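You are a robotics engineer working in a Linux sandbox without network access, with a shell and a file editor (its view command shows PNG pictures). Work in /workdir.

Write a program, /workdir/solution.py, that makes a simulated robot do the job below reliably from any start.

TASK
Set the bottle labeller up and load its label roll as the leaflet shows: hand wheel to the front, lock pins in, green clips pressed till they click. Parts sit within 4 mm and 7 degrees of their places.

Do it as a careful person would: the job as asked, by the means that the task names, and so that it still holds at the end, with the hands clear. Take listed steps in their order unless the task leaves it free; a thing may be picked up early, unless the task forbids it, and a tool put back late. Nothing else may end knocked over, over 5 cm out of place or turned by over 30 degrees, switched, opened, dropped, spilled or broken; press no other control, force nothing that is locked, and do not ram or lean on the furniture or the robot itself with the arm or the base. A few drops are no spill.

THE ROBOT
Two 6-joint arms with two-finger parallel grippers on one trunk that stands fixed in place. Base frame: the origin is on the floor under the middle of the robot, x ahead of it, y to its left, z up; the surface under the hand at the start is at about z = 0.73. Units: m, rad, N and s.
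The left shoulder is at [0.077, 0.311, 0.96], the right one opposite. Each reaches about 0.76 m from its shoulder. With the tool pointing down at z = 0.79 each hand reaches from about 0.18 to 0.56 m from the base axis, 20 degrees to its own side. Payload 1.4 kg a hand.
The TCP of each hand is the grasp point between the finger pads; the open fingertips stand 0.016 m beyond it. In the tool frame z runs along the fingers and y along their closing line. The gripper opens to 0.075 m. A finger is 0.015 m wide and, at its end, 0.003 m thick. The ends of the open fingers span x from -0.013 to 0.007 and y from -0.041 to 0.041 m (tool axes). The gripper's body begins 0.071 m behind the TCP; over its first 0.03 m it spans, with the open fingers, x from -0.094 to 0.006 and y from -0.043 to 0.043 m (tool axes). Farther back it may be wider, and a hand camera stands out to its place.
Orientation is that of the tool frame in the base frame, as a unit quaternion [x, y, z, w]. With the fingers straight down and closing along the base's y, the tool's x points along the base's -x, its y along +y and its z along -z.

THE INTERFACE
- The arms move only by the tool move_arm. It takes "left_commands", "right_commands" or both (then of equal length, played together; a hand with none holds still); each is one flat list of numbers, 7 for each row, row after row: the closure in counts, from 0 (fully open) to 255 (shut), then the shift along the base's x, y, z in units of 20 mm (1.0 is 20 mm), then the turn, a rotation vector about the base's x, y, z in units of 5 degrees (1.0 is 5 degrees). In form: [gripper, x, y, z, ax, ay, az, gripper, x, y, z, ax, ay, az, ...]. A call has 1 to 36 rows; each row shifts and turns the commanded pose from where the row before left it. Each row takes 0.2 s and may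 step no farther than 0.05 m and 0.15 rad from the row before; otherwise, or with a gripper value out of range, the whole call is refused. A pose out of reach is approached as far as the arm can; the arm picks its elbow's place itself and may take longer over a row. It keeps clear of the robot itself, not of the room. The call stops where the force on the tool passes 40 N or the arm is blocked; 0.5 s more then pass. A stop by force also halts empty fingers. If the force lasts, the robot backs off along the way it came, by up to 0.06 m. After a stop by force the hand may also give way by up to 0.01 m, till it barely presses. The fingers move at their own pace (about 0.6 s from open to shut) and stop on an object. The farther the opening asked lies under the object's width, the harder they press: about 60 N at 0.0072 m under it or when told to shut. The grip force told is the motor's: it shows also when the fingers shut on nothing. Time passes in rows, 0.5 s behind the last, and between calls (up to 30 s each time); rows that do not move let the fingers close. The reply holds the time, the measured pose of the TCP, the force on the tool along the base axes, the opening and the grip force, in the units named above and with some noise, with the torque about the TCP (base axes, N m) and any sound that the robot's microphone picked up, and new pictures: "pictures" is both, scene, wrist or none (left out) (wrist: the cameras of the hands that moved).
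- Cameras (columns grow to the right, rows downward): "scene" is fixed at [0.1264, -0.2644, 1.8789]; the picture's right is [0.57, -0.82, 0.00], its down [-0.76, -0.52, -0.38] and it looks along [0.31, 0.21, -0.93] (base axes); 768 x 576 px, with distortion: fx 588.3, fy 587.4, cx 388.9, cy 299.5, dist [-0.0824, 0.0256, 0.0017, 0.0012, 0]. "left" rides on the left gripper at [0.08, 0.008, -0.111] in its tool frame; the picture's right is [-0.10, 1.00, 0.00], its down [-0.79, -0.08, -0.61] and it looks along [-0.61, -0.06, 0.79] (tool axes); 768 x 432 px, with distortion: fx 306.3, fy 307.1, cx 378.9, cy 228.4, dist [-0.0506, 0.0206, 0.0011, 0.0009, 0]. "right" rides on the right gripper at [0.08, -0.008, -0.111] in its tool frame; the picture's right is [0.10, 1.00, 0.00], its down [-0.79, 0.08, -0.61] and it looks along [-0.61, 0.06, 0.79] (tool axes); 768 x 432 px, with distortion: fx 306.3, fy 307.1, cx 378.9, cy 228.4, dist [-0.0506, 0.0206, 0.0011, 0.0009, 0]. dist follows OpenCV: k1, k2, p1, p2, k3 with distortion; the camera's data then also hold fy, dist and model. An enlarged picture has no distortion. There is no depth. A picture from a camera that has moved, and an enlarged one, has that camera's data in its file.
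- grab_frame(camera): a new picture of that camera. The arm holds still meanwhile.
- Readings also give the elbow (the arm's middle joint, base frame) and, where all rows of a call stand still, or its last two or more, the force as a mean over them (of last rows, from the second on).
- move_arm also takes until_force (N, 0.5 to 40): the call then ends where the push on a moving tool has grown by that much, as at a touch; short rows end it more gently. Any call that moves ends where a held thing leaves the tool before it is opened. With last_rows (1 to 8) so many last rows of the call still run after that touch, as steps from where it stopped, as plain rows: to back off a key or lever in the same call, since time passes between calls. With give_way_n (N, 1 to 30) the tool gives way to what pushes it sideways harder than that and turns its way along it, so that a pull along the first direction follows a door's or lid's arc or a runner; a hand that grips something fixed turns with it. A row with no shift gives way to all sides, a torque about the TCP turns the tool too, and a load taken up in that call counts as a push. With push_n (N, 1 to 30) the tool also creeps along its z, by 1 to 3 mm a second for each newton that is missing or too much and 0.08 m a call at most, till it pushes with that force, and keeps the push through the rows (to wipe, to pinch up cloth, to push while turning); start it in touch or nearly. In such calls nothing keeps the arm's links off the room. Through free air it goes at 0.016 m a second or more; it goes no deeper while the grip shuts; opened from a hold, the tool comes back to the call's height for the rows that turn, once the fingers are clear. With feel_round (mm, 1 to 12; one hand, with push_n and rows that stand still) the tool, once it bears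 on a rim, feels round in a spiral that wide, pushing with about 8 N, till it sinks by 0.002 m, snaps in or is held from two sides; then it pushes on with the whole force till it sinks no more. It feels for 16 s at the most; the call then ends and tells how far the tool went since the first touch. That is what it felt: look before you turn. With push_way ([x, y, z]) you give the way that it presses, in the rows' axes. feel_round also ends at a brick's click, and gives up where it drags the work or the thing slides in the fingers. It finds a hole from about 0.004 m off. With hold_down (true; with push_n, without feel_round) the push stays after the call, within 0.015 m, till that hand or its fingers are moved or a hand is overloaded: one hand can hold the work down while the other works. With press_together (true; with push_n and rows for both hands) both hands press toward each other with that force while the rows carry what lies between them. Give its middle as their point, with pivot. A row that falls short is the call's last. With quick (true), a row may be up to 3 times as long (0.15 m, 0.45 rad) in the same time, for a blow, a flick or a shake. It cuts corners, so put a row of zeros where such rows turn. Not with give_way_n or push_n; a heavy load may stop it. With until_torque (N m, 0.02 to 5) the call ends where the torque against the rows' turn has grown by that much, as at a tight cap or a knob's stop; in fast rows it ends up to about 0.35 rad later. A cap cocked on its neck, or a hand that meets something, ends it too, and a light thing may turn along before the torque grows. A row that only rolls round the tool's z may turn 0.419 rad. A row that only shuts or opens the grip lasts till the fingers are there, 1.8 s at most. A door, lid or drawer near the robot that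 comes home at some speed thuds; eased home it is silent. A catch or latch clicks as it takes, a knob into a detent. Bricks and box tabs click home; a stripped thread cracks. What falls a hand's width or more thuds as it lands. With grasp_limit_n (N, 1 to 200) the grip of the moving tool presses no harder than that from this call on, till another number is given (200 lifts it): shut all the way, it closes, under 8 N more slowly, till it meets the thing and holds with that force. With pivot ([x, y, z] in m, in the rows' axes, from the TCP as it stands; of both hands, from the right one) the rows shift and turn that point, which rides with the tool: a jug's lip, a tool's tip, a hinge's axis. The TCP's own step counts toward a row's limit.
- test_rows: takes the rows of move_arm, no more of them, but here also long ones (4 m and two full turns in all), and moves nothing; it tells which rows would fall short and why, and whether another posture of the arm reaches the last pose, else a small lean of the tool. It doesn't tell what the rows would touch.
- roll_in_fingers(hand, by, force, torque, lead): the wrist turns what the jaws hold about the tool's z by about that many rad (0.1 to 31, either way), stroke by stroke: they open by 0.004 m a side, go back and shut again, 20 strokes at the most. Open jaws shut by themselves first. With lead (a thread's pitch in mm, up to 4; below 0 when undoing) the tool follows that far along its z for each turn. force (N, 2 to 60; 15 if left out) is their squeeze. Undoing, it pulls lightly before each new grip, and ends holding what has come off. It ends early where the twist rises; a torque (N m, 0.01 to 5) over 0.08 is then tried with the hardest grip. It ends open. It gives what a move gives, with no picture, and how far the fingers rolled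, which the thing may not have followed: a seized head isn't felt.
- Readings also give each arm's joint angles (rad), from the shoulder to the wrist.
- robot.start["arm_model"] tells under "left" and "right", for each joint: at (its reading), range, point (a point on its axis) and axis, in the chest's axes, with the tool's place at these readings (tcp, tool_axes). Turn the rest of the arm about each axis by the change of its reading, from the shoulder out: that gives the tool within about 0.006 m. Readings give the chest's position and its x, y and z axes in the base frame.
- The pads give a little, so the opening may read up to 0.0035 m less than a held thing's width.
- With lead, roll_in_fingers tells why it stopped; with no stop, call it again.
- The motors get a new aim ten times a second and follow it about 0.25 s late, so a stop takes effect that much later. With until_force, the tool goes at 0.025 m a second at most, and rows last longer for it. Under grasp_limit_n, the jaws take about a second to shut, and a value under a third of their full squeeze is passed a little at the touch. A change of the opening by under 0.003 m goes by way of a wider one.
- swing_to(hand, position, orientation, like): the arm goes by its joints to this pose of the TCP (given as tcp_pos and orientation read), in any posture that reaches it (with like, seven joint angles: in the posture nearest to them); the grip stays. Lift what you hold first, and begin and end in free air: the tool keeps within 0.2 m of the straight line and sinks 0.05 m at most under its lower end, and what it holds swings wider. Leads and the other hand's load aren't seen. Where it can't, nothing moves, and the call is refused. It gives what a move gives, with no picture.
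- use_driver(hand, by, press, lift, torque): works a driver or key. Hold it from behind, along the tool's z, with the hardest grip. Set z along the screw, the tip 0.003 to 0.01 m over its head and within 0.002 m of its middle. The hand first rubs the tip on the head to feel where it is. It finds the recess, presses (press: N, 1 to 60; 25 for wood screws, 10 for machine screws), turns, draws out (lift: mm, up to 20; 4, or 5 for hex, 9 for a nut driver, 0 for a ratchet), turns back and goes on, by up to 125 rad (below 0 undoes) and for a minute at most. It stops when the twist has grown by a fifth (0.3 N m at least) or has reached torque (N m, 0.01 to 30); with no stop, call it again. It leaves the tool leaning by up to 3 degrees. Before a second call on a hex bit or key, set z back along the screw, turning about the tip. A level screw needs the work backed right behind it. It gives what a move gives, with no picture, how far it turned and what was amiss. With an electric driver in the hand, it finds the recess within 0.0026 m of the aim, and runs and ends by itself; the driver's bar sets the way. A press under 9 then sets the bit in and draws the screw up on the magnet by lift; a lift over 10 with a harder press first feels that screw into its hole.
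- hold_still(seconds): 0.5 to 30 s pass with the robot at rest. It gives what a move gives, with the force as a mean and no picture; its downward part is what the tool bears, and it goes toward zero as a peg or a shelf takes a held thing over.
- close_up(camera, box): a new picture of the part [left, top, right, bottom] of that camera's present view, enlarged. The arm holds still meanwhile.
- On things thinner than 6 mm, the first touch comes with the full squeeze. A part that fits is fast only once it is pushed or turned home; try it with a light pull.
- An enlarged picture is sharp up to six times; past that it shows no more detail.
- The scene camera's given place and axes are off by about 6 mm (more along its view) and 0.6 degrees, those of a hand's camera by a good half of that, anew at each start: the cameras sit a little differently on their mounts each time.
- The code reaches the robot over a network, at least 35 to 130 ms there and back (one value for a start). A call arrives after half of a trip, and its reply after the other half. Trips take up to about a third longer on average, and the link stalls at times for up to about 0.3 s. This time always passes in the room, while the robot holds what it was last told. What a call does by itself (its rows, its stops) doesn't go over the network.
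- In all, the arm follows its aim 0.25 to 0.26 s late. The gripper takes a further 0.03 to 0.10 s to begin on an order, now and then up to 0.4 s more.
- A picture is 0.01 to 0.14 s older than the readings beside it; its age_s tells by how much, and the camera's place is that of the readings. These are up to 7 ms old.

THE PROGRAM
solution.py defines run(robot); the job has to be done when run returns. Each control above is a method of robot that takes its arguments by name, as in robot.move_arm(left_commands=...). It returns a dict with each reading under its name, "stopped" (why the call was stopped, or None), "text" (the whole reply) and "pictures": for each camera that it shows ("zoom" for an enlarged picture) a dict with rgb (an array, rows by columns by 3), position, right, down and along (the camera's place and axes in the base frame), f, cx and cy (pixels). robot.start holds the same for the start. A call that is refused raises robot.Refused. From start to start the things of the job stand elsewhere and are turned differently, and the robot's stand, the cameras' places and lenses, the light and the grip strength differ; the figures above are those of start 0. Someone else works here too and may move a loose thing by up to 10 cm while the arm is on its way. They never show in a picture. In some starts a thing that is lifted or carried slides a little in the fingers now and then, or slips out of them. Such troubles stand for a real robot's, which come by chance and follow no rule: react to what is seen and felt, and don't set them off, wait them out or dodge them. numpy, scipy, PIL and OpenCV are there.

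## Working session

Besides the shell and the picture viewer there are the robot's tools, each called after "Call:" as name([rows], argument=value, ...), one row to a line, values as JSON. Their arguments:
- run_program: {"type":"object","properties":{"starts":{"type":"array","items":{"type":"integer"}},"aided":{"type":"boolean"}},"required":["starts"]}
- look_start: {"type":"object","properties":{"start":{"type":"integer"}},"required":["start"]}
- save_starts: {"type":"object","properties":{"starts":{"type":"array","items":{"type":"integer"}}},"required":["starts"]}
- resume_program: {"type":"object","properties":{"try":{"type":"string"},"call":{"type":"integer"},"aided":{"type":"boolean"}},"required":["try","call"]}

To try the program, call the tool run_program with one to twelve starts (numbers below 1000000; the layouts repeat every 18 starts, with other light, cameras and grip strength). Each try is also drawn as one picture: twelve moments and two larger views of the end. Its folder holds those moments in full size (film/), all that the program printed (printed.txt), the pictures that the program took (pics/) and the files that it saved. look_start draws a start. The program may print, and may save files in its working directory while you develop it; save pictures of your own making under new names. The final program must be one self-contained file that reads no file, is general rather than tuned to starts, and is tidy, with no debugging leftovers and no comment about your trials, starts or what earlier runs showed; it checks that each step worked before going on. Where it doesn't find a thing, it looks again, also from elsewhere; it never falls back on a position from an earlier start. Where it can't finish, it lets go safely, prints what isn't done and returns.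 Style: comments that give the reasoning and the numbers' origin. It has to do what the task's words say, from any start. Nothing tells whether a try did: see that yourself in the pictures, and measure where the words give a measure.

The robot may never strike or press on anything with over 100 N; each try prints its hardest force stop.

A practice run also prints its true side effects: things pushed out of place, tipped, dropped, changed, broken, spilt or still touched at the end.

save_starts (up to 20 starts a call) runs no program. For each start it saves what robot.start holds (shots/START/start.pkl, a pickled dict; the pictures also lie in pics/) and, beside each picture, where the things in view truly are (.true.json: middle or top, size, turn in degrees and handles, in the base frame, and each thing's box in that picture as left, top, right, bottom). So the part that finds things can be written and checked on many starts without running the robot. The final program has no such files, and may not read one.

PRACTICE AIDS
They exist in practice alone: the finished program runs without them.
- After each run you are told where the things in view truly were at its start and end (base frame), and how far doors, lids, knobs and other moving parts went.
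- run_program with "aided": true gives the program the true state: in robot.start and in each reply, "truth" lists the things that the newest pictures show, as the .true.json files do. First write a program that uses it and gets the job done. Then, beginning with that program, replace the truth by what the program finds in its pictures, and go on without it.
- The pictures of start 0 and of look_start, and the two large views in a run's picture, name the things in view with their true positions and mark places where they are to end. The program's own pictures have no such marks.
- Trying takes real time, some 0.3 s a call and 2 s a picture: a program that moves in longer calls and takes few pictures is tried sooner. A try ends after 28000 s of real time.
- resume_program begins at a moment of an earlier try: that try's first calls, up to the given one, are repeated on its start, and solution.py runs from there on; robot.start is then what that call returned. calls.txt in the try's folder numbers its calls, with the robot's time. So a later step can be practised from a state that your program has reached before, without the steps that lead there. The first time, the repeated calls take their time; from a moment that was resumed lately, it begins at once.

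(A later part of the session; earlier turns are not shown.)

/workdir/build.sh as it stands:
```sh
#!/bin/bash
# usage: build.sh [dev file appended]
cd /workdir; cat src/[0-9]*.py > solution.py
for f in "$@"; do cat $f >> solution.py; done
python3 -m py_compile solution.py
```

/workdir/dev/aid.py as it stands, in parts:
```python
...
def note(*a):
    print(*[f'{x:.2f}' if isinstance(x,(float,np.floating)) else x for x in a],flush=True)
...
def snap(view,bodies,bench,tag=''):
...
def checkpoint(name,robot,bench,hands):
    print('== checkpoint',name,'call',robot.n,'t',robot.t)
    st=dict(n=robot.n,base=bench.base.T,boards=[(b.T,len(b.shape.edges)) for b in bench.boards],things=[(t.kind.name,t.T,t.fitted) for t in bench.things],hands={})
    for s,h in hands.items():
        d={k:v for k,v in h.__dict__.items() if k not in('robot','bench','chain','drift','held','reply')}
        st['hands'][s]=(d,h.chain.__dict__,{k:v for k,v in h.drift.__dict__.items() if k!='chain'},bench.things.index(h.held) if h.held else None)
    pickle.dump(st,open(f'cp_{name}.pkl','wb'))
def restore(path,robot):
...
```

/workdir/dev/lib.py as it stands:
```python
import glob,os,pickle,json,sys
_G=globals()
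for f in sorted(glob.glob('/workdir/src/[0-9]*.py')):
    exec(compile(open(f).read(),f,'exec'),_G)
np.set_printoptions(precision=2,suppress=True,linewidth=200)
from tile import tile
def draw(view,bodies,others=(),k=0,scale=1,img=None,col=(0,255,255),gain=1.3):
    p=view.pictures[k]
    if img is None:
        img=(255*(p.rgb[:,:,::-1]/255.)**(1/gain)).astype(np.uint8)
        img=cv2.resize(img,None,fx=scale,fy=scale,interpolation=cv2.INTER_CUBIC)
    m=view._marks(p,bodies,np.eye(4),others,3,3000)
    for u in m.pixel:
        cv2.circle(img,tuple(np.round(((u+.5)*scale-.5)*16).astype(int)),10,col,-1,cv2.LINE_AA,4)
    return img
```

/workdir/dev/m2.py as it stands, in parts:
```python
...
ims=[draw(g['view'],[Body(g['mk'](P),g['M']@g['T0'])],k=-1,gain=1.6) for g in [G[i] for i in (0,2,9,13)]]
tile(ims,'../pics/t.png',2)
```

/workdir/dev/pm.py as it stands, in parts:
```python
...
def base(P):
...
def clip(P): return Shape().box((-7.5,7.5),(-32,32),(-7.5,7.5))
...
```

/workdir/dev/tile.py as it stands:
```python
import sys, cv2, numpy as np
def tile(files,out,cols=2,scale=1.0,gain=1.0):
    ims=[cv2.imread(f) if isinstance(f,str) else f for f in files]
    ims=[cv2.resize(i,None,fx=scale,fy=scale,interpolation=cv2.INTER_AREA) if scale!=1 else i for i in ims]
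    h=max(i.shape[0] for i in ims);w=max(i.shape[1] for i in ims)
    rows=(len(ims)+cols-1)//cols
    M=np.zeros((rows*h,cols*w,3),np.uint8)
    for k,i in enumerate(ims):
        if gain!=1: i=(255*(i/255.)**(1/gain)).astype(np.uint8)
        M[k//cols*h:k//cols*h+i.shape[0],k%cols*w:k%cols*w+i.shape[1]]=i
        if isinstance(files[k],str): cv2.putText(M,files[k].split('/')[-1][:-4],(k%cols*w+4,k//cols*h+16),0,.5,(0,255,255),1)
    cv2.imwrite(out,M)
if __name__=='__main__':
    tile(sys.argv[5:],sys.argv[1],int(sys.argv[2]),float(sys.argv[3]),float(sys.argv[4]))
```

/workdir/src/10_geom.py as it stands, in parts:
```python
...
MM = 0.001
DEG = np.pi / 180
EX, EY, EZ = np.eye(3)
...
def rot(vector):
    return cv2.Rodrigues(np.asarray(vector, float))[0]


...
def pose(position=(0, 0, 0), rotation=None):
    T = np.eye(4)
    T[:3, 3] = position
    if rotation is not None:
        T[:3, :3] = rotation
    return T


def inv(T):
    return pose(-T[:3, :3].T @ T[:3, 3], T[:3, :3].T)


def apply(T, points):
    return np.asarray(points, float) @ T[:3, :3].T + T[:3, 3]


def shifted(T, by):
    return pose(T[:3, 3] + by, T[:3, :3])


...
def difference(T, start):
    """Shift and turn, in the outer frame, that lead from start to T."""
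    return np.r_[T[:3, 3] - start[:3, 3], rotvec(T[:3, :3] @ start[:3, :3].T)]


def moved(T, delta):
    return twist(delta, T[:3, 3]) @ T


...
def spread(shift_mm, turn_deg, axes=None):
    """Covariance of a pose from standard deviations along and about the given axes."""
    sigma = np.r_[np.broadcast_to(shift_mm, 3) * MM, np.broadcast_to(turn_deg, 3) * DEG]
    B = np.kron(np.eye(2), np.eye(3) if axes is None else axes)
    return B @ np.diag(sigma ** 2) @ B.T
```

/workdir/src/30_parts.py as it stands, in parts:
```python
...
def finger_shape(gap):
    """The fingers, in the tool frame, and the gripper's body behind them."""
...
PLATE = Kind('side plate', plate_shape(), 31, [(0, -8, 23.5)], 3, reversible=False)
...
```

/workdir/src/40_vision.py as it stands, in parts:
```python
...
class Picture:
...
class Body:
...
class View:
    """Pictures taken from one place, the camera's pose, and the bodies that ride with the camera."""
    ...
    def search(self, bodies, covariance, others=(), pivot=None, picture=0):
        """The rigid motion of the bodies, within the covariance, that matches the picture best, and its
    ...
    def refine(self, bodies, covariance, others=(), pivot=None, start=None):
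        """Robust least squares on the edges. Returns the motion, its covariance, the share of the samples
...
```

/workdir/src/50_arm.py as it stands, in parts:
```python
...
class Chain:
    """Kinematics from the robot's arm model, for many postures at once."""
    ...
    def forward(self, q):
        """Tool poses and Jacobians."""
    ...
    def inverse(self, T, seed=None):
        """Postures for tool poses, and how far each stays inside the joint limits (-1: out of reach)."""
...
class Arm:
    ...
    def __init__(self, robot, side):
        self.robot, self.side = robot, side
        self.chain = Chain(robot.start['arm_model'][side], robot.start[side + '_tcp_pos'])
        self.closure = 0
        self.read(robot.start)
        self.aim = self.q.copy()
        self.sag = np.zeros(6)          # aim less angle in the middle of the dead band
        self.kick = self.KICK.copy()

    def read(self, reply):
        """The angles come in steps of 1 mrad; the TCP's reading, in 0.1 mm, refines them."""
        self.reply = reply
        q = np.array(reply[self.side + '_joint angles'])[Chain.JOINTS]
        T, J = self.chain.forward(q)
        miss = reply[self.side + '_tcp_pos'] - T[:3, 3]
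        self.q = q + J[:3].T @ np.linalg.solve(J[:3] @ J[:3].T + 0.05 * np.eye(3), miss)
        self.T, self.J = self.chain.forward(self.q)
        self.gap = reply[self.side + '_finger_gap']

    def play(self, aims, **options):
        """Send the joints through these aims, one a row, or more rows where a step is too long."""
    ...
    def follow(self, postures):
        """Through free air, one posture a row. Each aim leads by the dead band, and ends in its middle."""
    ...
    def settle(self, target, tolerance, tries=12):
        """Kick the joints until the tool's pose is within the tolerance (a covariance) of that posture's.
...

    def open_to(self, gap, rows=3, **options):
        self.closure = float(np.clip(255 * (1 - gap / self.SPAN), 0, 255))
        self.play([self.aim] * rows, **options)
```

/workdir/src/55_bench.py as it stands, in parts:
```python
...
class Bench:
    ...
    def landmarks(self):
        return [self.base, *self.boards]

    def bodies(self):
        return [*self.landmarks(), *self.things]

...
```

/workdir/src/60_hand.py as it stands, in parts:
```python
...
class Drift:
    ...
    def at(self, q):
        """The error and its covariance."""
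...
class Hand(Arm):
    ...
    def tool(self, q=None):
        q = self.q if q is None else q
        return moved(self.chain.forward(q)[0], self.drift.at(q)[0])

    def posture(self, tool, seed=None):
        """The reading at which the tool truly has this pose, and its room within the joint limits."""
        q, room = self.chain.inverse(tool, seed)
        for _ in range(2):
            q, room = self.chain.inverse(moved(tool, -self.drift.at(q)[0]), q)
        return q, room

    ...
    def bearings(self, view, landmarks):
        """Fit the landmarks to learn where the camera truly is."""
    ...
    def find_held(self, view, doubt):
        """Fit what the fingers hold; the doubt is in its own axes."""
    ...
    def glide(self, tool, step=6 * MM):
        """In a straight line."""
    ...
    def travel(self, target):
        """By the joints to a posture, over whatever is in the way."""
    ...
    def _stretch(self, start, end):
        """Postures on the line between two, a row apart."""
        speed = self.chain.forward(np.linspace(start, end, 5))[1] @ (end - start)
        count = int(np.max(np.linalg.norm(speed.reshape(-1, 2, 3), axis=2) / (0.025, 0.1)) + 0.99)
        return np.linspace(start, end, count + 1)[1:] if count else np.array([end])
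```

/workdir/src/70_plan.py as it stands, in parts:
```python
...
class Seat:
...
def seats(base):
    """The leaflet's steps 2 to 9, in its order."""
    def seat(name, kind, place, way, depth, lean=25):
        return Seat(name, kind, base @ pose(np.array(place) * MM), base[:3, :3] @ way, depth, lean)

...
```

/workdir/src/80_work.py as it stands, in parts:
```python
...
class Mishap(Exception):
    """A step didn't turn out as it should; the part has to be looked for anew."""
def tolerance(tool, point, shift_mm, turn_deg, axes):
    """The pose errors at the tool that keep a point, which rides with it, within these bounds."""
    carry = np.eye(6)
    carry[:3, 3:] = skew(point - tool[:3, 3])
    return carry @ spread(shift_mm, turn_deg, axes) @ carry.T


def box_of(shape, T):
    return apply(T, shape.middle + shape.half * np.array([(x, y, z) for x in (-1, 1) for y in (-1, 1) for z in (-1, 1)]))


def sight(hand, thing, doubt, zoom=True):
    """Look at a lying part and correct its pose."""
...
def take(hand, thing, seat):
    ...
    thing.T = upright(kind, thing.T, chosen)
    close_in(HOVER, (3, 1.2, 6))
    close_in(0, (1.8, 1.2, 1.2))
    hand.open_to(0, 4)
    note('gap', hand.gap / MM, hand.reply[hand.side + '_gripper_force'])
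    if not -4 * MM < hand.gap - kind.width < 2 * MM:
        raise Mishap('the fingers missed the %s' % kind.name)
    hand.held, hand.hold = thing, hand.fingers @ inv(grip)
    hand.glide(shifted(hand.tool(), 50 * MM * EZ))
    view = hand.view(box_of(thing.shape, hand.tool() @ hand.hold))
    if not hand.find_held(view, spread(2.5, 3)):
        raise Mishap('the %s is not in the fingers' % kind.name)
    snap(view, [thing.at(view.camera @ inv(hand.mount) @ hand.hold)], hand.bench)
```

View /workdir/pics/t.png

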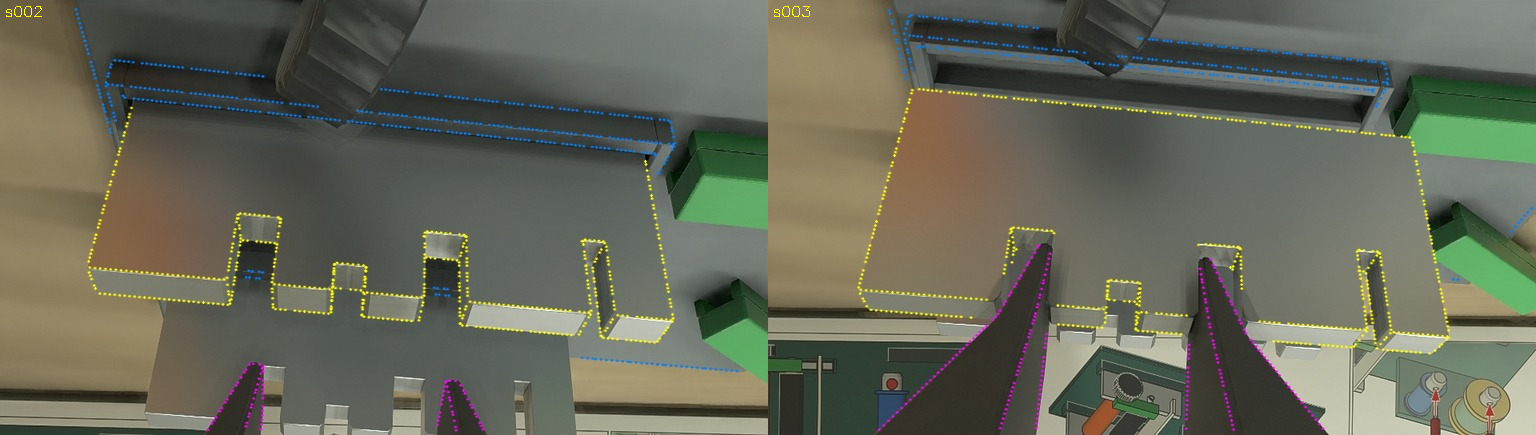

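```bash
cd /workdir; python3 - <<'E'
s=open('src/50_arm.py').read()
s=s.replace('''    def open_to(self''','''    def shove(self, postures, force, point, shake=1.0):
        """Through the postures while a point that rides with the tool pushes with this force. The joints
        shake by so many dead bands, which lets chamfers and walls guide the tool."""
        push = self.J.T @ np.r_[force, np.cross(point - self.T[:3, 3], force)] / self.STIFFNESS
        lead = self.BAND * np.clip((postures[-1] - self.q + push) / (0.3 * self.BAND), -1, 1) * (1, 1, 1, 0.5, 0.5, 0.5)
        aims = [q + self.sag + lead + push * min((k + 1) / 3, 1)
                + shake * self.BAND * self.SHAKE[k % len(self.SHAKE)] for k, q in enumerate(postures)]
        return self.play([*aims, postures[-1] + self.sag + lead + push])

    def relax(self, rows=1):
        self.play([self.q + self.sag] * rows)

    def open_to(self''')
s=s.replace('''    SPAN =''','''    SHAKE = np.array([(1, 0, 0, 0, -1, 1), (0, 0.3, -0.5, 1, 0, 0), (-1, 0, 0, 0, 1, -1), (0, -0.3, 0.5, -1, 0, 0),
                      (1, 0, 0, 0, -1, -1), (0, 0.3, -0.5, 1, 0, 0), (-1, 0, 0, 0, 1, 1), (0, -0.3, 0.5, -1, 0, 0)])
    SPAN =''')
open('src/50_arm.py','w').write(s)
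s=open('src/80_work.py').read()
s=s.replace('''    hand.glide(shifted(hand.tool(), 50 * MM * EZ))
''','''    hand.unladen = hand.sag.copy()
    hand.glide(shifted(hand.tool(), 55 * MM * EZ))
''')
s+='''
def survey_seat(hand, seat, doubt):
    """Look at the labeller and at the held part."""
    thing, bench = hand.held, hand.bench
    view = hand.view(np.vstack([box_of(thing.shape, T) for T in (hand.tool() @ hand.hold, seat.before(seat.depth))]))
    if not hand.find_held(view, doubt):
        snap(view, [thing.at(view.camera @ inv(hand.mount) @ hand.hold)], hand.bench)
        raise Mishap('the %s is not in the fingers' % thing.kind.name)
    hand.bearings(view, [bench.base])
    snap(view, [thing.at(view.camera @ inv(hand.mount) @ hand.hold)], hand.bench)
    return view


def put(hand, seat):
    thing = hand.held
    axes = seat.goal[:3, :3]

    def tool_at(distance):
        return seat.before(distance) @ inv(hand.hold)

    def offset():
        d = difference(hand.tool() @ hand.hold, seat.goal)
        return np.r_[axes.T @ d[:3] / MM, axes.T @ d[3:] / DEG]

    def nose(tool):
        """The middle of the part's leading end."""
        T = tool @ hand.hold
        return apply(T, thing.shape.half * (axes.T @ seat.way))

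    hand.travel(hand.posture(tool_at(seat.depth + 45 * MM))[0])
    survey_seat(hand, seat, spread(2.5, 3))
    hand.glide(tool_at(seat.depth + 12 * MM))
    for _ in range(3):
        survey_seat(hand, seat, spread(0.7, 0.7))
        note('offset', offset())
        mouth = hand.posture(tool_at(seat.depth - 0.7 * MM), hand.q)[0]
        swing = np.eye(6)[1] / -hand.J[2, 1]
        bounds = tolerance(hand.tool(), nose(hand.tool()), (0.6, 0.8, 0.8), (1, 1.5, 0.45), axes)
        bounds += np.outer(hand.J @ swing, hand.J @ swing) * (2 * MM) ** 2
        before = hand.q
        done = hand.settle(mouth - 5 * MM * swing, bounds)
        note('settled', done, offset())
        if hand.q is before:
            break
    aim = hand.q + hand.sag
    aim[1] = mouth[1] + 5 * MM * swing[1] + hand.sag[1] + 1.3 * hand.BAND[1]
    hand.play([aim] * 2)
    note('engaged', offset())
    for k in range(3):
        hand.shove(np.linspace(hand.q, hand.posture(tool_at(0), hand.q)[0], 8), 3 * seat.way, nose(hand.tool()))
        note('shoved', offset())
    hand.relax()
    note('relaxed', offset())
    survey_seat(hand, seat, spread(1.5, 2))
    note('seen', offset())
    hand.sag = hand.unladen
    hand.closure = 255 * max(1 - (thing.kind.width + 6 * MM) / hand.SPAN, 0)
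    hand.relax(3)
    thing.T, thing.fitted, hand.held = seat.goal, True, None
    hand.glide(shifted(hand.tool(), 50 * MM * EZ))
    sight(hand, thing, spread(1.5, 2))
'''
open('src/80_work.py','w').write(s)
E
cat > dev/e2.py <<'E'
def run(robot):
    robot,b,H=restore('/workdir/runs/012_start1/cp_p1.pkl',robot)
    h=H['right']; S=seats(b.base.T); h.unladen=h.sag.copy()
    put(h,S[0]); checkpoint('1',robot,b,H)
    th=min([x for x in b.things if x.kind is PLATE and not x.fitted],key=lambda x:x.T[0,3])
    take(h,th,S[1]); put(h,S[1]); checkpoint('2',robot,b,H)
E
./build.sh dev/aid.py dev/e2.py
```

```text
(no output)
```

Call:
resume_program(try="012_start1", call=17, aided=true)

```text
start 1: the program crashed; ended at 80 s after 53 calls; force stops 0; side effects: lb cheek0 is still touched; picture: runs/013_start1/film.png
truly, at the start (base frame, m): yellow guide disc middle [0.389, 0.324, 0.772], turned -87.0 degrees; yellow guide disc middle [0.469, 0.327, 0.772], turned -87.0 degrees; label roll middle [0.489, 0.235, 0.767], turned -153.0 degrees; blue take-up spool middle [0.34, 0.108, 0.75], turned 167.0 degrees; red lock pin middle [0.578, 0.357, 0.77], turned -87.0 degrees; red lock pin middle [0.58, 0.302, 0.77], turned -87.0 degrees; side plate middle [0.55, -0.38, 0.765], turned -90.0 degrees; side plate middle [0.608, -0.38, 0.765], turned -90.0 degrees; orange drive roller middle [0.48, -0.45, 0.752], turned 155.0 degrees; black roller middle [0.351, -0.05, 0.744], turned 19.0 degrees; white peel plate middle [0.43, -0.273, 0.756], turned -90.0 degrees; green axle clip middle [0.55, -0.277, 0.745], turned -90.0 degrees; green axle clip middle [0.614, -0.247, 0.745], turned 59.0 degrees; labeller base middle [0.52, -0.025, 0.782], turned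 -90.0 degrees; reel board middle [0.496, 0.278, 0.748], turned -87.0 degrees; roller board middle [0.49, -0.345, 0.74], turned -90.0 degrees
truly, at the end (base frame, m): yellow guide disc middle [0.389, 0.324, 0.772], turned -87.0 degrees; yellow guide disc middle [0.469, 0.327, 0.772], turned -87.0 degrees; label roll middle [0.489, 0.235, 0.767], turned -153.0 degrees; blue take-up spool middle [0.34, 0.108, 0.75], turned 167.0 degrees; red lock pin middle [0.578, 0.357, 0.77], turned -87.0 degrees; red lock pin middle [0.58, 0.302, 0.77], turned -87.0 degrees; side plate middle [0.589, -0.12, 0.774], turned -90.0 degrees; side plate middle [0.608, -0.38, 0.765], turned -90.0 degrees; orange drive roller middle [0.48, -0.45, 0.752], turned 155.0 degrees; black roller middle [0.351, -0.05, 0.744], turned 19.0 degrees; white peel plate middle [0.43, -0.273, 0.756], turned -90.0 degrees; green axle clip middle [0.55, -0.277, 0.745], turned -90.0 degrees; green axle clip middle [0.614, -0.247, 0.745], turned 58.0 degrees; labeller base middle [0.52, -0.025, 0.782], turned -90.0 degrees; roller board middle [0.49, -0.345, 0.74], turned -90.0 degrees; shirt basket middle [0.805, 0.03, 0.77], turned -90.0 degrees
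held 0.91 948 [-0.3  0.   0.3  0.2  0.  -0.2]
bearings 0.40 1875 [ 6.9  6.3 20.7  4.4  0.9  1.2]
  snap 1
held 0.89 982 [-0.1  0.4  0.3  0.8  0.2  0.1]
bearings 0.69 552 [-17.7   7.4 -12.   -1.3   1.2   0. ]
  snap 2
offset [-28.8   4.2   4.1  -1.1   3.5  -0.1]
settled False [ 2.1 -1.7 14.8 -0.4  0.4 -0.1]
held 0.90 975 [-0.  -0.   0.  -0.1  0.1 -0. ]
bearings 0.62 700 [-8.3  1.   3.9  0.2 -1.  -0.2]
  snap 3
offset [-5.7 -0.6 18.9 -0.4 -0.3 -0.3]
settled False [-5.9 -0.9 32.4 -0.  -0.7 -0.1]
held 0.90 981 [-0.   0.1  0.1  0.2  0.   0. ]
bearings 0.40 1144 [ 0.   1.3 -4.7  0.7  0.8  0.7]
  snap 4
offset [-6.7  1.  28.1  0.7 -0.2  0.3]
settled False [-17.1  -7.5  14.1  -1.    1.2   0.1]
engaged [  6.7  -7.8 -11.1  -0.8  -2.7   0. ]
shoved [ 11.   -3.1 -10.4  -0.3  -2.8   0.1]
shoved [ 10.6  -3.5 -10.3  -0.3  -2.8   0. ]
shoved [ 10.5  -3.4 -10.4  -0.2  -2.8   0. ]
relaxed [ 12.2  -6.2 -10.2  -0.3  -3.1  -0.3]
held 0.31 909 [-0.6 -0.6  2.6 -1.2  1.4 -0.6]
  snap 5
Traceback (most recent call last):
  File "solution.py", line 1270, in run
    put(h,S[0]); checkpoint('1',robot,b,H)
    ~~~^^^^^^^^
  File "solution.py", line 1203, in put
    survey_seat(hand, seat, spread(1.5, 2))
    ~~~~~~~~~~~^^^^^^^^^^^^^^^^^^^^^^^^^^^^
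  File "solution.py", line 1157, in survey_seat
    raise Mishap('the %s is not in the fingers' % thing.kind.name)
<run_path>.Mishap: the side plate is not in the fingers
```

```bash
cd /workdir; python3 dev/tile.py pics/t.png 2 1 1 runs/013_start1/s00[1-4].jpg; ls runs/013_start1/pics
```

```text
022_zoom.json
022_zoom.png
024_right.json
024_right.png
025_zoom.json
025_zoom.png
028_right.json
028_right.png
029_zoom.json
029_zoom.png
044_right.json
044_right.png
045_zoom.json
045_zoom.png
060_right.json
060_right.png
061_zoom.json
061_zoom.png
083_right.json
083_right.png
084_zoom.json
084_zoom.png
```

View /workdir/pics/t.png

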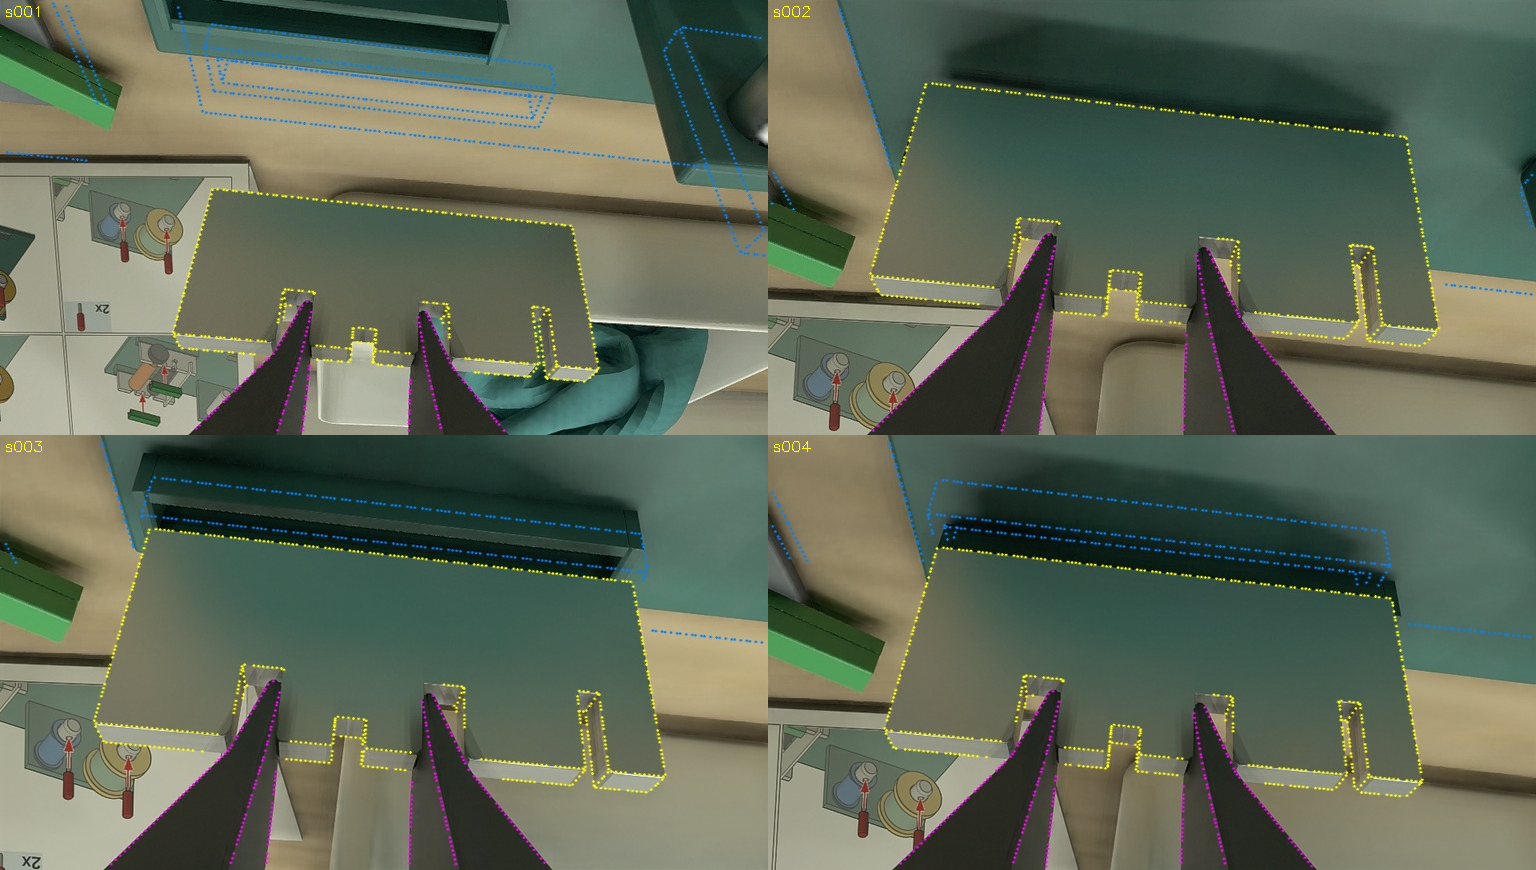

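```bash
cd /workdir/dev; cat ../runs/013_start1/pics/024_right.json | tr -d '\n ' ; echo; cat >> lib.py <<'E'
def loadpic(path):
    d=json.load(open(path[:-4]+'.json')); d['rgb']=cv2.imread(path)[:,:,::-1]; return Picture(d)
E
cat > t2.py <<'E'
from lib import *
exec(open('aid.py').read())
class R: start=None; Refused=None
r,b,H=restore('../runs/012_start1/cp_p1.pkl',R()); h=H['right']
pics=[loadpic('../runs/013_start1/pics/'+n) for n in ('024_right.png','025_zoom.png')]
T=pics[0].given@inv(h.mount); q=h.chain.inverse(T)[0]; tool=h.tool(q); e,C=h.drift.at(q); print(e/np.repeat([MM,DEG],3),np.sqrt(np.diag(C))/np.repeat([MM,DEG],3))
riders=[Body(finger_shape(31),inv(h.mount)@h.fingers,2*MM),Body(PLATE.shape,inv(h.mount)@h.hold,2*MM)]
v=View(pics,tool@h.mount,riders); ims=[draw(v,b.landmarks())]
for L in ([b.base],b.landmarks()):
  for C_ in (2*C+spread(1.5,.4),spread(6,1.5),spread(10,3)):
    others=[x for x in b.bodies() if x not in L and x is not h.held]
    M,sc=v.search(L,C_,others,tool[:3,3]); M,cov,sh,n=v.refine(L,C_,others,tool[:3,3],M)
    print(len(L),'%.2f %.2f'%(sc,sh),n,difference(inv(M)@tool,tool)/np.repeat([MM,DEG],3))
ims.append(draw(View(pics,inv(M)@v.camera,riders),b.landmarks()))
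tile(ims,'../pics/t.png',2)
E
python3 t2.py
```

```text
{"position":[0.4675,-0.1209,0.9343],"right":[-0.0606,0.9981,-0.0124],"down":[0.5423,0.0434,0.839],"along":[0.838,0.0441,-0.5439],"f":306.3,"cx":378.9,"cy":228.4,"fy":307.1,"dist":[-0.0506,0.0206,0.0011,0.0009,0],"model":"radial","age_s":0.12}
[-6.2 -4.7  5.7 -0.  -6.1  2.9] [4.2 4.2 4.3 1.2 1.2 1.2]
1 0.33 0.39 1860 [ 9.8 11.  23.8  3.   0.7  0.1]
1 0.36 0.34 1860 [11.8  7.2 13.   3.  -1.2  1. ]
1 0.52 0.53 1306 [ 0.7 17.  33.4  0.9 -5.7 -0.5]
3 0.28 0.40 1825 [-1.6 18.1 27.6  1.5 -3.3 -0.4]
3 0.26 0.34 1790 [ 7.7 10.8 26.   2.4  0.3 -0.4]
3 0.25 0.21 1305 [-37.6 -10.1 -18.7  -0.9  -4.9   0.7]
```

View /workdir/pics/t.png

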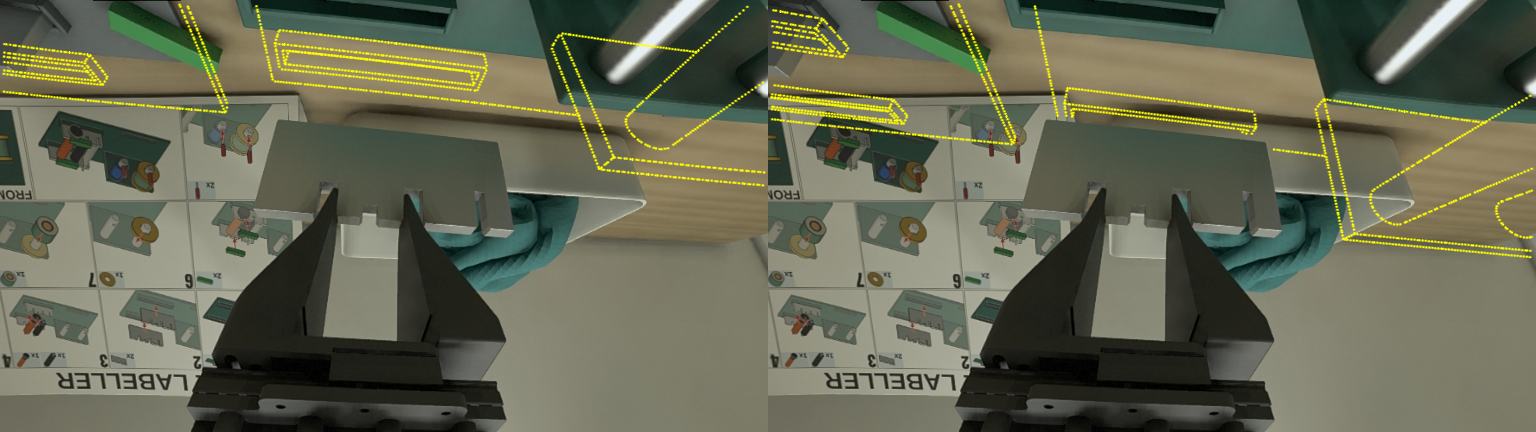

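```bash
cd /workdir/dev; cat > t2.py <<'E'
from lib import *
exec(open('aid.py').read())
class R: start=None; Refused=None
r,b,H=restore('../runs/012_start1/cp_p1.pkl',R()); h=H['right']; ims=[]
riders=[Body(finger_shape(31),inv(h.mount)@h.fingers,2*MM),Body(PLATE.shape,inv(h.mount)@h.hold,2*MM)]
for q,e in zip(h.drift.postures,h.drift.errors): print(q*100,e/np.repeat([MM,DEG],3))
for k in (24,28,44,60):
    pics=[loadpic('../runs/013_start1/pics/%03d_right.png'%k)]
    T=pics[0].given@inv(h.mount); q=h.chain.inverse(T)[0]; tool=h.tool(q); res=[]
    for dx in (-.02,0,.02,.04):
      for dz in (-.02,0,.02):
        t2=shifted(tool,[dx,0,dz]); v=View(pics,t2@h.mount,riders)
        M,sc=v.search([b.base],spread(10,2),[],t2[:3,3]); M,cov,sh,n=v.refine([b.base],spread(15,3),[],t2[:3,3],M); res.append((sh,sc,n,inv(M)@t2))
    sh,sc,n,t=max(res,key=lambda a:a[0]); print(k,q*100,'%.2f %.2f'%(sh,sc),n,difference(t,T)/np.repeat([MM,DEG],3))
    ims.append(draw(View(pics,t@h.mount,riders),b.landmarks()))
tile(ims,'../pics/t.png',2)
E
python3 t2.py
```

```text
[-66.1  10.8 179.2 125.7 158.  -65.1] [ -9.3 -12.1   1.6  -4.7  -4.6   3.5]
[-17.   80.3 117.5  85.3 148.9 -11. ] [-5.5 -0.2  9.  -3.4 -6.6  2.9]
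[-19.1  87.1 124.1  69.1 146.4 -11.2] [-4.6  0.4  9.9 -3.5 -6.4  2.8]
24 [ 34.4 120.6  43.  118.6 167.5  36.3] 0.88 0.57 644 [ -2.6  12.1  35.3   1.6 -11.8   2.8]
28 [ 34.4 117.9  67.3 103.  169.3  37.2] 0.73 0.46 473 [-24.7   3.   -7.2  -1.2  -4.7   3. ]
44 [ 32.4 135.1  28.6 118.  169.7  35. ] 0.77 0.66 527 [-31.3   1.2  -5.8  -0.8  -5.4   3. ]
60 [ 32.1 131.6  33.5 118.5 169.   34.6] 0.77 0.67 494 [-28.6   2.5 -13.3  -1.4  -3.9   3. ]
```

View /workdir/pics/t.png

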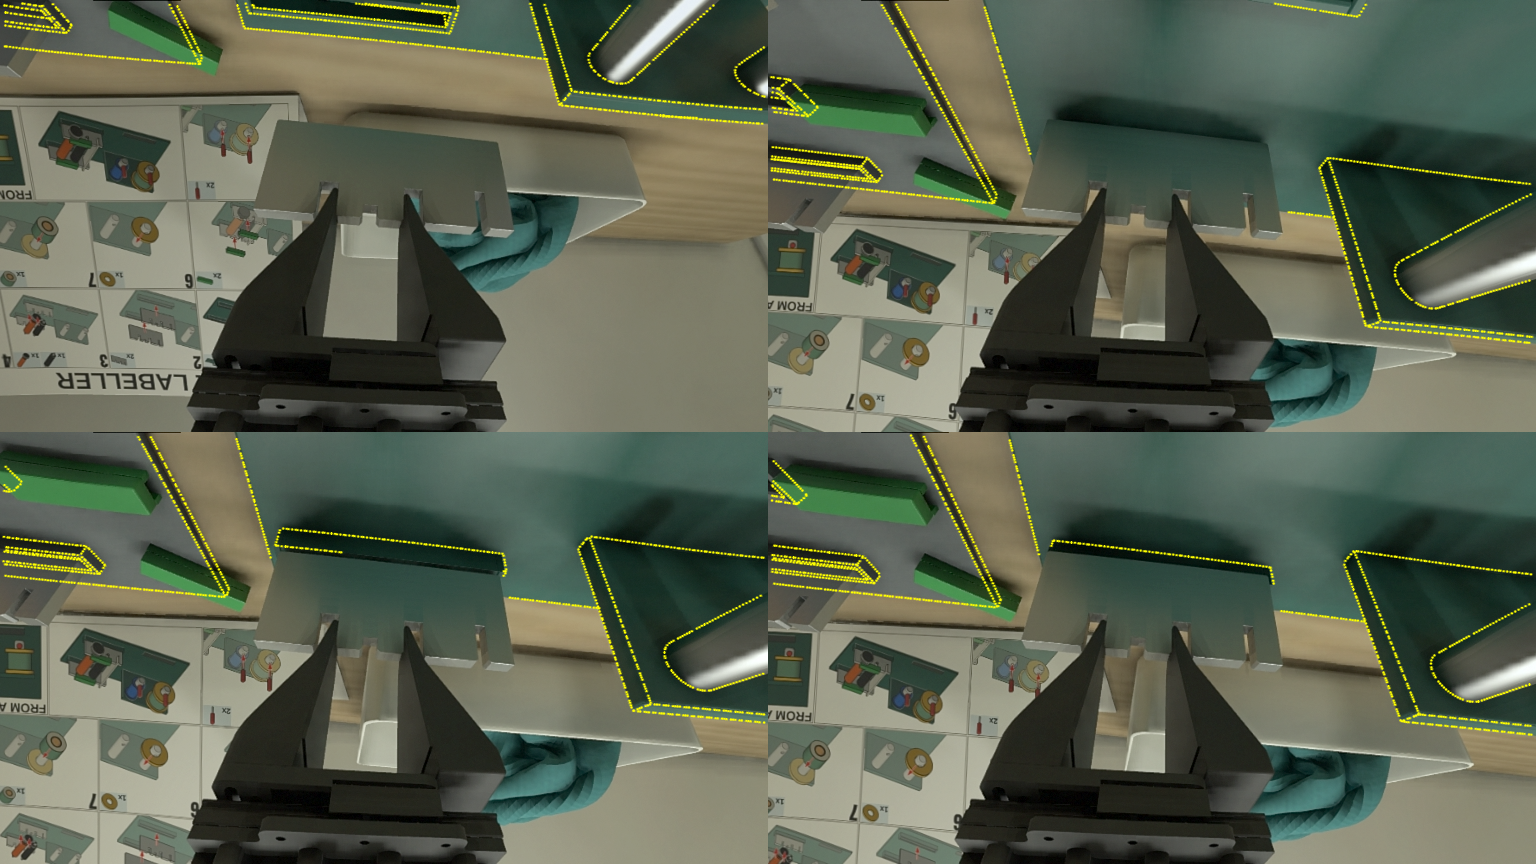

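```bash
cd /workdir/dev; cat > t3.py <<'E'
from lib import *
from scipy.optimize import least_squares
exec(open('aid.py').read())
class R: start=None; Refused=None
r,b,H=restore('../runs/012_start1/cp_p1.pkl',R()); h=H['right']
U=np.repeat([MM,DEG],3)
D=[(q,e) for q,e in zip(h.drift.postures,h.drift.errors)]
D+=[(np.array(q)/100,np.array(e)*U) for q,e in [([34.4,120.6,43,118.6,167.5,36.3],[-2.6,12.1,35.3,1.6,-11.8,2.8]),([34.4,117.9,67.3,103.,169.3,37.2],[-24.7,3,-7.2,-1.2,-4.7,3]),([32.4,135.1,28.6,118.,169.7,35.],[-31.3,1.2,-5.8,-.8,-5.4,3]),([32.1,131.6,33.5,118.5,169.,34.6],[-28.6,2.5,-13.3,-1.4,-3.9,3])]]
def fit(ch,D,w=None):
    def res(x):
        out=[]
        for q,e in D:
            true=moved(ch.forward(q)[0],e); out.append(difference(true,ch.forward(q+x[:6])[0]@pose(x[6:9]))/U*(1,1,1,2,2,2))
        return np.r_[np.ravel(out),x[6:9]/.004]
    s=least_squares(res,np.zeros(9),loss='soft_l1'); print('delta',s.x*1e3); print(res(s.x)[:-3].reshape(-1,6)/(1,1,1,2,2,2))
fit(h.chain,D)
W=pickle.load(open('wv.pkl','rb'))
for key in ((9,'left'),(9,'right'),(0,'right'),(0,'left')):
    st=pickle.load(open(f'../shots/{key[0]}/start.pkl','rb')); ch=Chain(st['arm_model'][key[1]],st[key[1]+'_tcp_pos'])
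    D=[(np.array(w['r'][w['h']+'_joint angles'])[Chain.JOINTS],difference(w['true'],w['read'])) for w in W if (w['s'],w['h'])==key]
    print(key); fit(ch,D)
E
python3 t3.py
```

```text
delta [ 27.8   2.6 -13.9 -68.3  30.  -37.   28.7  -4.2  -1.3]
[[  0.9   5.7  -0.7  -0.5  -2.1  -0.2]
 [  0.3   0.3  13.3  -0.3  -2.3  -0. ]
 [  0.6   0.7  14.9  -0.3  -2.2  -0.1]
 [ 10.    1.8  39.9   2.5  -6.9  -0. ]
 [-12.4  -7.3  -3.1  -0.6   0.1  -0.1]
 [-18.9  -9.3  -1.2   0.   -0.6   0.1]
 [-16.2  -7.7  -8.8  -0.6   0.9  -0. ]]
(9, 'left')
delta [ -9.5 -35.1  43.9 -44.3 -20.3  26.5  -0.1   0.3  -2.8]
[[-0.3  0.2  0.4 -0.1 -0.4  0.1]
 [-0.5 -1.   0.6  0.3 -0.4  0.5]
 [-0.4 -1.1  0.3  0.2 -0.4  0.7]
 [-0.4 -0.8  0.2  0.2 -0.4  0.6]
 [ 1.4  2.   0.1 -0.4 -0.3 -0. ]
 [-0.2  1.7 -1.5 -0.2 -0.5 -0.9]
 [-1.1  0.3  2.9  1.2 -0.   1.6]
 [ 1.4  2.7  1.6 -0.2 -0.7 -0.3]
 [-1.6  0.3 -1.7  0.  -0.   0.1]
 [ 1.3 -2.2 -0.6  0.1 -1.7 -0.1]
 [-8.5 -1.1 -4.   0.5  1.3 -0.2]
 [-1.7  0.6 -4.5  0.2  0.2 -0.6]
 [-0.2  1.4  0.4 -0.2 -0.3 -0.1]]
(9, 'right')
delta [ 15.7  -5.6   4.5  -2.3  29.6 -81.7   0.8  -0.4   0.1]
[[-0.5  2.6  2.9  0.2  0.  -0.4]
 [-0.6  0.1  1.5 -0.1 -0.9 -0.4]
 [-0.2 -0.4 -0.1 -0.1 -0.7 -0.2]
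 [ 1.2  0.5  0.1 -0.   0.6 -0.4]
 [ 1.7 -1.9 -0.5 -0.5 -0.5  0. ]
 [-0.1 -1.  -2.5 -0.6 -1.1  0.5]
 [-0.2  3.2  0.4 -0.1 -0.  -0. ]
 [ 0.3  1.7 -1.3  0.2  0.1  0.7]]
(0, 'right')
delta [ -4.9  -1.2  34.  -40.2  -0.6  -6.4   0.7   0.6  -9.1]
[[-0.6 -0.7  2.1  0.3 -0.2  0. ]
 [-0.9  2.9  2.5  0.6  0.3  0. ]
 [ 3.4  0.3  0.2  0.3 -0.6  0.1]
 [ 1.   0.1  0.1  0.3 -0.7 -0.1]
 [-3.  -3.7 -1.1 -0.5  1.2  0. ]
 [ 2.5  0.7  0.1  0.4 -0.7  0.1]
 [-2.8 -0.2 -0.5 -0.6 -0.   0.9]
 [-1.3 -1.2 -1.3 -0.6  0.1 -0.7]
 [ 0.1  2.6 -0.  -0.4 -0.3  1.1]
 [ 0.6 -1.   0.2 -0.   0.1 -0.1]
 [ 1.1  0.4 -0.1  0.2 -0.2 -1. ]]
(0, 'left')
delta [ -6.9  -5.7   8.1   7.9  15.6 138.1  -2.2   1.8  -1.9]
[[ 0.3  0.5  1.7 -0.1 -0.1 -0.3]
 [ 0.7 -1.4  0.5  0.1  0.1  0.4]
 [ 0.9 -2.  -0.5 -0.3  0.4  0.1]
 [ 1.2 -0.  -0.1  0.2 -0.7 -0.3]
 [-6.6  1.6 -2.3  0.3  1.4 -0.3]
 [ 0.3  1.7  0.1 -0.5 -1.5  0.8]]
```

```bash
cd /workdir; cat > dev/e2.py <<'E'
def run(robot):
    robot,b,H=restore('/workdir/runs/012_start1/cp_p1.pkl',robot)
    h=H['right']; S=seats(b.base.T); L=[]
    R=h.T[:3,:3].copy()
    for P,lean in [((0.54,-0.38,0.87),0),((0.47,-0.12,0.87),0),((0.52,-0.12,0.87),0),((0.55,-0.12,0.87),0),((0.575,-0.12,0.87),0),((0.575,-0.12,0.83),0),((0.55,-0.12,0.84),0),((0.575,-0.12,0.84),15),((0.60,-0.12,0.84),15),((0.52,-0.12,0.84),15),((0.45,-0.12,0.84),0),((0.40,-0.2,0.86),-10)]:
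        q,room=h.chain.inverse(pose(P,rot(-EY*lean*DEG)@R)); h.follow(h._stretch(h.q,q)); q0=h.q.copy()
        out=[]
        for k in range(2):
            r=robot.grab_frame(camera='right') if k==0 else robot.move_arm(right_commands=[255,0,0,0,0,0,0]*3,pictures='wrist')
            T=Picture(r['pictures']['right']).given@inv(h.mount)
            c=min([np.array(t['centre']) for t in r['truth'] if t['name']=='side plate'],key=lambda c:np.linalg.norm(c-T[:3,3]))
            out+=[(c-(T@h.hold)[:3,3])*1e3, (T[:3,3]-h.T[:3,3])*1e3]
        L.append((q0,r['pictures']['right']))
        print(q*100,(q0-q)*1e3,*out)
    pickle.dump(L,open('log.pkl','wb'))
E
./build.sh dev/aid.py dev/e2.py
```

```text
(no output)
```

Call:
resume_program(try="012_start1", call=17, aided=true)

```text
start 1: the program ran to its end; ended at 59 s after 36 calls; force stops 0; side effects: lb cheek0 is still touched; picture: runs/014_start1/film.png
truly, at the start (base frame, m): yellow guide disc middle [0.389, 0.324, 0.772], turned -87.0 degrees; yellow guide disc middle [0.469, 0.327, 0.772], turned -87.0 degrees; label roll middle [0.489, 0.235, 0.767], turned -153.0 degrees; blue take-up spool middle [0.34, 0.108, 0.75], turned 167.0 degrees; red lock pin middle [0.578, 0.357, 0.77], turned -87.0 degrees; red lock pin middle [0.58, 0.302, 0.77], turned -87.0 degrees; side plate middle [0.55, -0.38, 0.765], turned -90.0 degrees; side plate middle [0.608, -0.38, 0.765], turned -90.0 degrees; orange drive roller middle [0.48, -0.45, 0.752], turned 155.0 degrees; black roller middle [0.351, -0.05, 0.744], turned 19.0 degrees; white peel plate middle [0.43, -0.273, 0.756], turned -90.0 degrees; green axle clip middle [0.55, -0.277, 0.745], turned -90.0 degrees; green axle clip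 middle [0.614, -0.247, 0.745], turned 59.0 degrees; labeller base middle [0.52, -0.025, 0.782], turned -90.0 degrees; reel board middle [0.496, 0.278, 0.748], turned -87.0 degrees; roller board middle [0.49, -0.345, 0.74], turned -90.0 degrees
truly, at the end (base frame, m): yellow guide disc middle [0.389, 0.324, 0.772], turned -87.0 degrees; yellow guide disc middle [0.469, 0.327, 0.772], turned -87.0 degrees; label roll middle [0.489, 0.235, 0.767], turned -153.0 degrees; blue take-up spool middle [0.34, 0.108, 0.75], turned 167.0 degrees; red lock pin middle [0.578, 0.357, 0.77], turned -87.0 degrees; red lock pin middle [0.58, 0.302, 0.77], turned -87.0 degrees; side plate middle [0.399, -0.185, 0.828], turned -91.0 degrees; side plate middle [0.608, -0.38, 0.765], turned -90.0 degrees; orange drive roller middle [0.48, -0.45, 0.752], turned 155.0 degrees; black roller middle [0.351, -0.05, 0.744], turned 19.0 degrees; white peel plate middle [0.43, -0.273, 0.756], turned -90.0 degrees; green axle clip middle [0.55, -0.277, 0.745], turned -90.0 degrees; green axle clip middle [0.614, -0.247, 0.745], turned 58.0 degrees; roller board middle [0.49, -0.345, 0.74], turned -90.0 degrees; labeller base middle [0.52, -0.025, 0.782], turned -90.0 degrees; reel board middle [0.496, 0.278, 0.748], turned -87.0 degrees
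[-19.1  82.4 109.3  95.5 146.5 -11.7] [-0.8  9.4 15.1 -6.4  1.1  4. ] [-1.5 -2.3  3.2] [ 0.  -0.1  0.1] [-1.4 -2.3  3.2] [-0.1 -0.1  0.1]
[ 39.3  62.1 143.8  79.8 162.9  44.4] [  1.3  23.2 -20.4   9.1  -2.   -4.2] [-0.5 13.6  4.6] [0.1 0.2 0.1] [-0.4 13.6  4.6] [-0.   0.2  0.1]
[ 35.3  82.4 109.3  93.8 161.8  40.6] [-2.7 -6.8  9.9  4.3  2.2  7.7] [-1.4 11.4  3.5] [0.3 0.  0.2] [-1.5 11.3  3.4] [0.4 0.1 0.3]
[ 33.3  98.9  79.2 107.3 161.2  38.7] [ -0.7   9.3 -37.9  12.2   2.    6.1] [-3.2 10.8  3.1] [-0.7 -0.1 -0.8] [-2.8 11.   3.4] [-1.  -0.3 -1.1]
[ 31.8 129.2  20.1 136.  160.8  37.2] [  1.4 -33.  106.7 -39.1   3.    2.7] [26.9 21.7 40. ] [-0.1 -0.  -2.7] [39.  25.8 75.8] [-3.7 -0.9 -9.5]
[ 31.8 118.4  57.6 109.4 160.8  37.2] [  0.7 -19.   -3.6   4.3   3.2  -4.3] [ 5.3 13.8 34.4] [1.5 0.7 1.6] [-12.9   6.7   1.5] [-0.9 -0.  -4.4]
[ 33.3  99.5  90.1  95.9 161.2  38.7] [  0.5 -18.1  14.2 -24.2  -1.4  -4.8] [-42.4  -4.9 -33.4] [ 0.3 -0.   1.4] [-8.1  8.5 -1.7] [-6.  -2.2 -7.2]
[ 34.6  83.3 125.7  51.6 169.7  36.4] [ -0.7  48.6 -19.7  34.9  -0.7   4.3] [-1.5  9.6 10.1] [ 0.1 -0.1 -0.1] [-1.4  9.6 10.1] [-0.  -0.1 -0.1]
[ 32.9  94.2 105.8  60.5 168.9  34.9] [ 1.4  2.1 19.5  2.7  0.7  3.4] [-3.  10.3 11.3] [-0.   0.2  0.4] [-3.2 10.3 11.3] [0.1 0.2 0.4]
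[ 38.8  63.7 159.9  37.5 171.8  40. ] [ -0.6  19.6 -10.2  15.    2.6  -7.1] [-0.9 11.2 11.3] [-0.3  0.1 -0.1] [-1.7 11.2 11.5] [-0.5  0.1 -0.3]
[ 41.1  59.  161.5  65.4 163.4  46.2] [  0.3  12.7 -19.2  -0.6   3.2  -4.8] [-0.6 12.6  0.1] [ 0.1 -0.   0.1] [-0.6 12.6  0.2] [ 0.1 -0.1 -0. ]
[ 23.6  44.4 175.4  82.3 154.5  30.2] [-1.3 -0.9 -6.8 -0.7  3.7  9.5] [-0.9  9.1 -5.3] [ 0.4 -0.1  0.3] [-0.9  9.2 -5.3] [ 0.3 -0.2  0.3]
```

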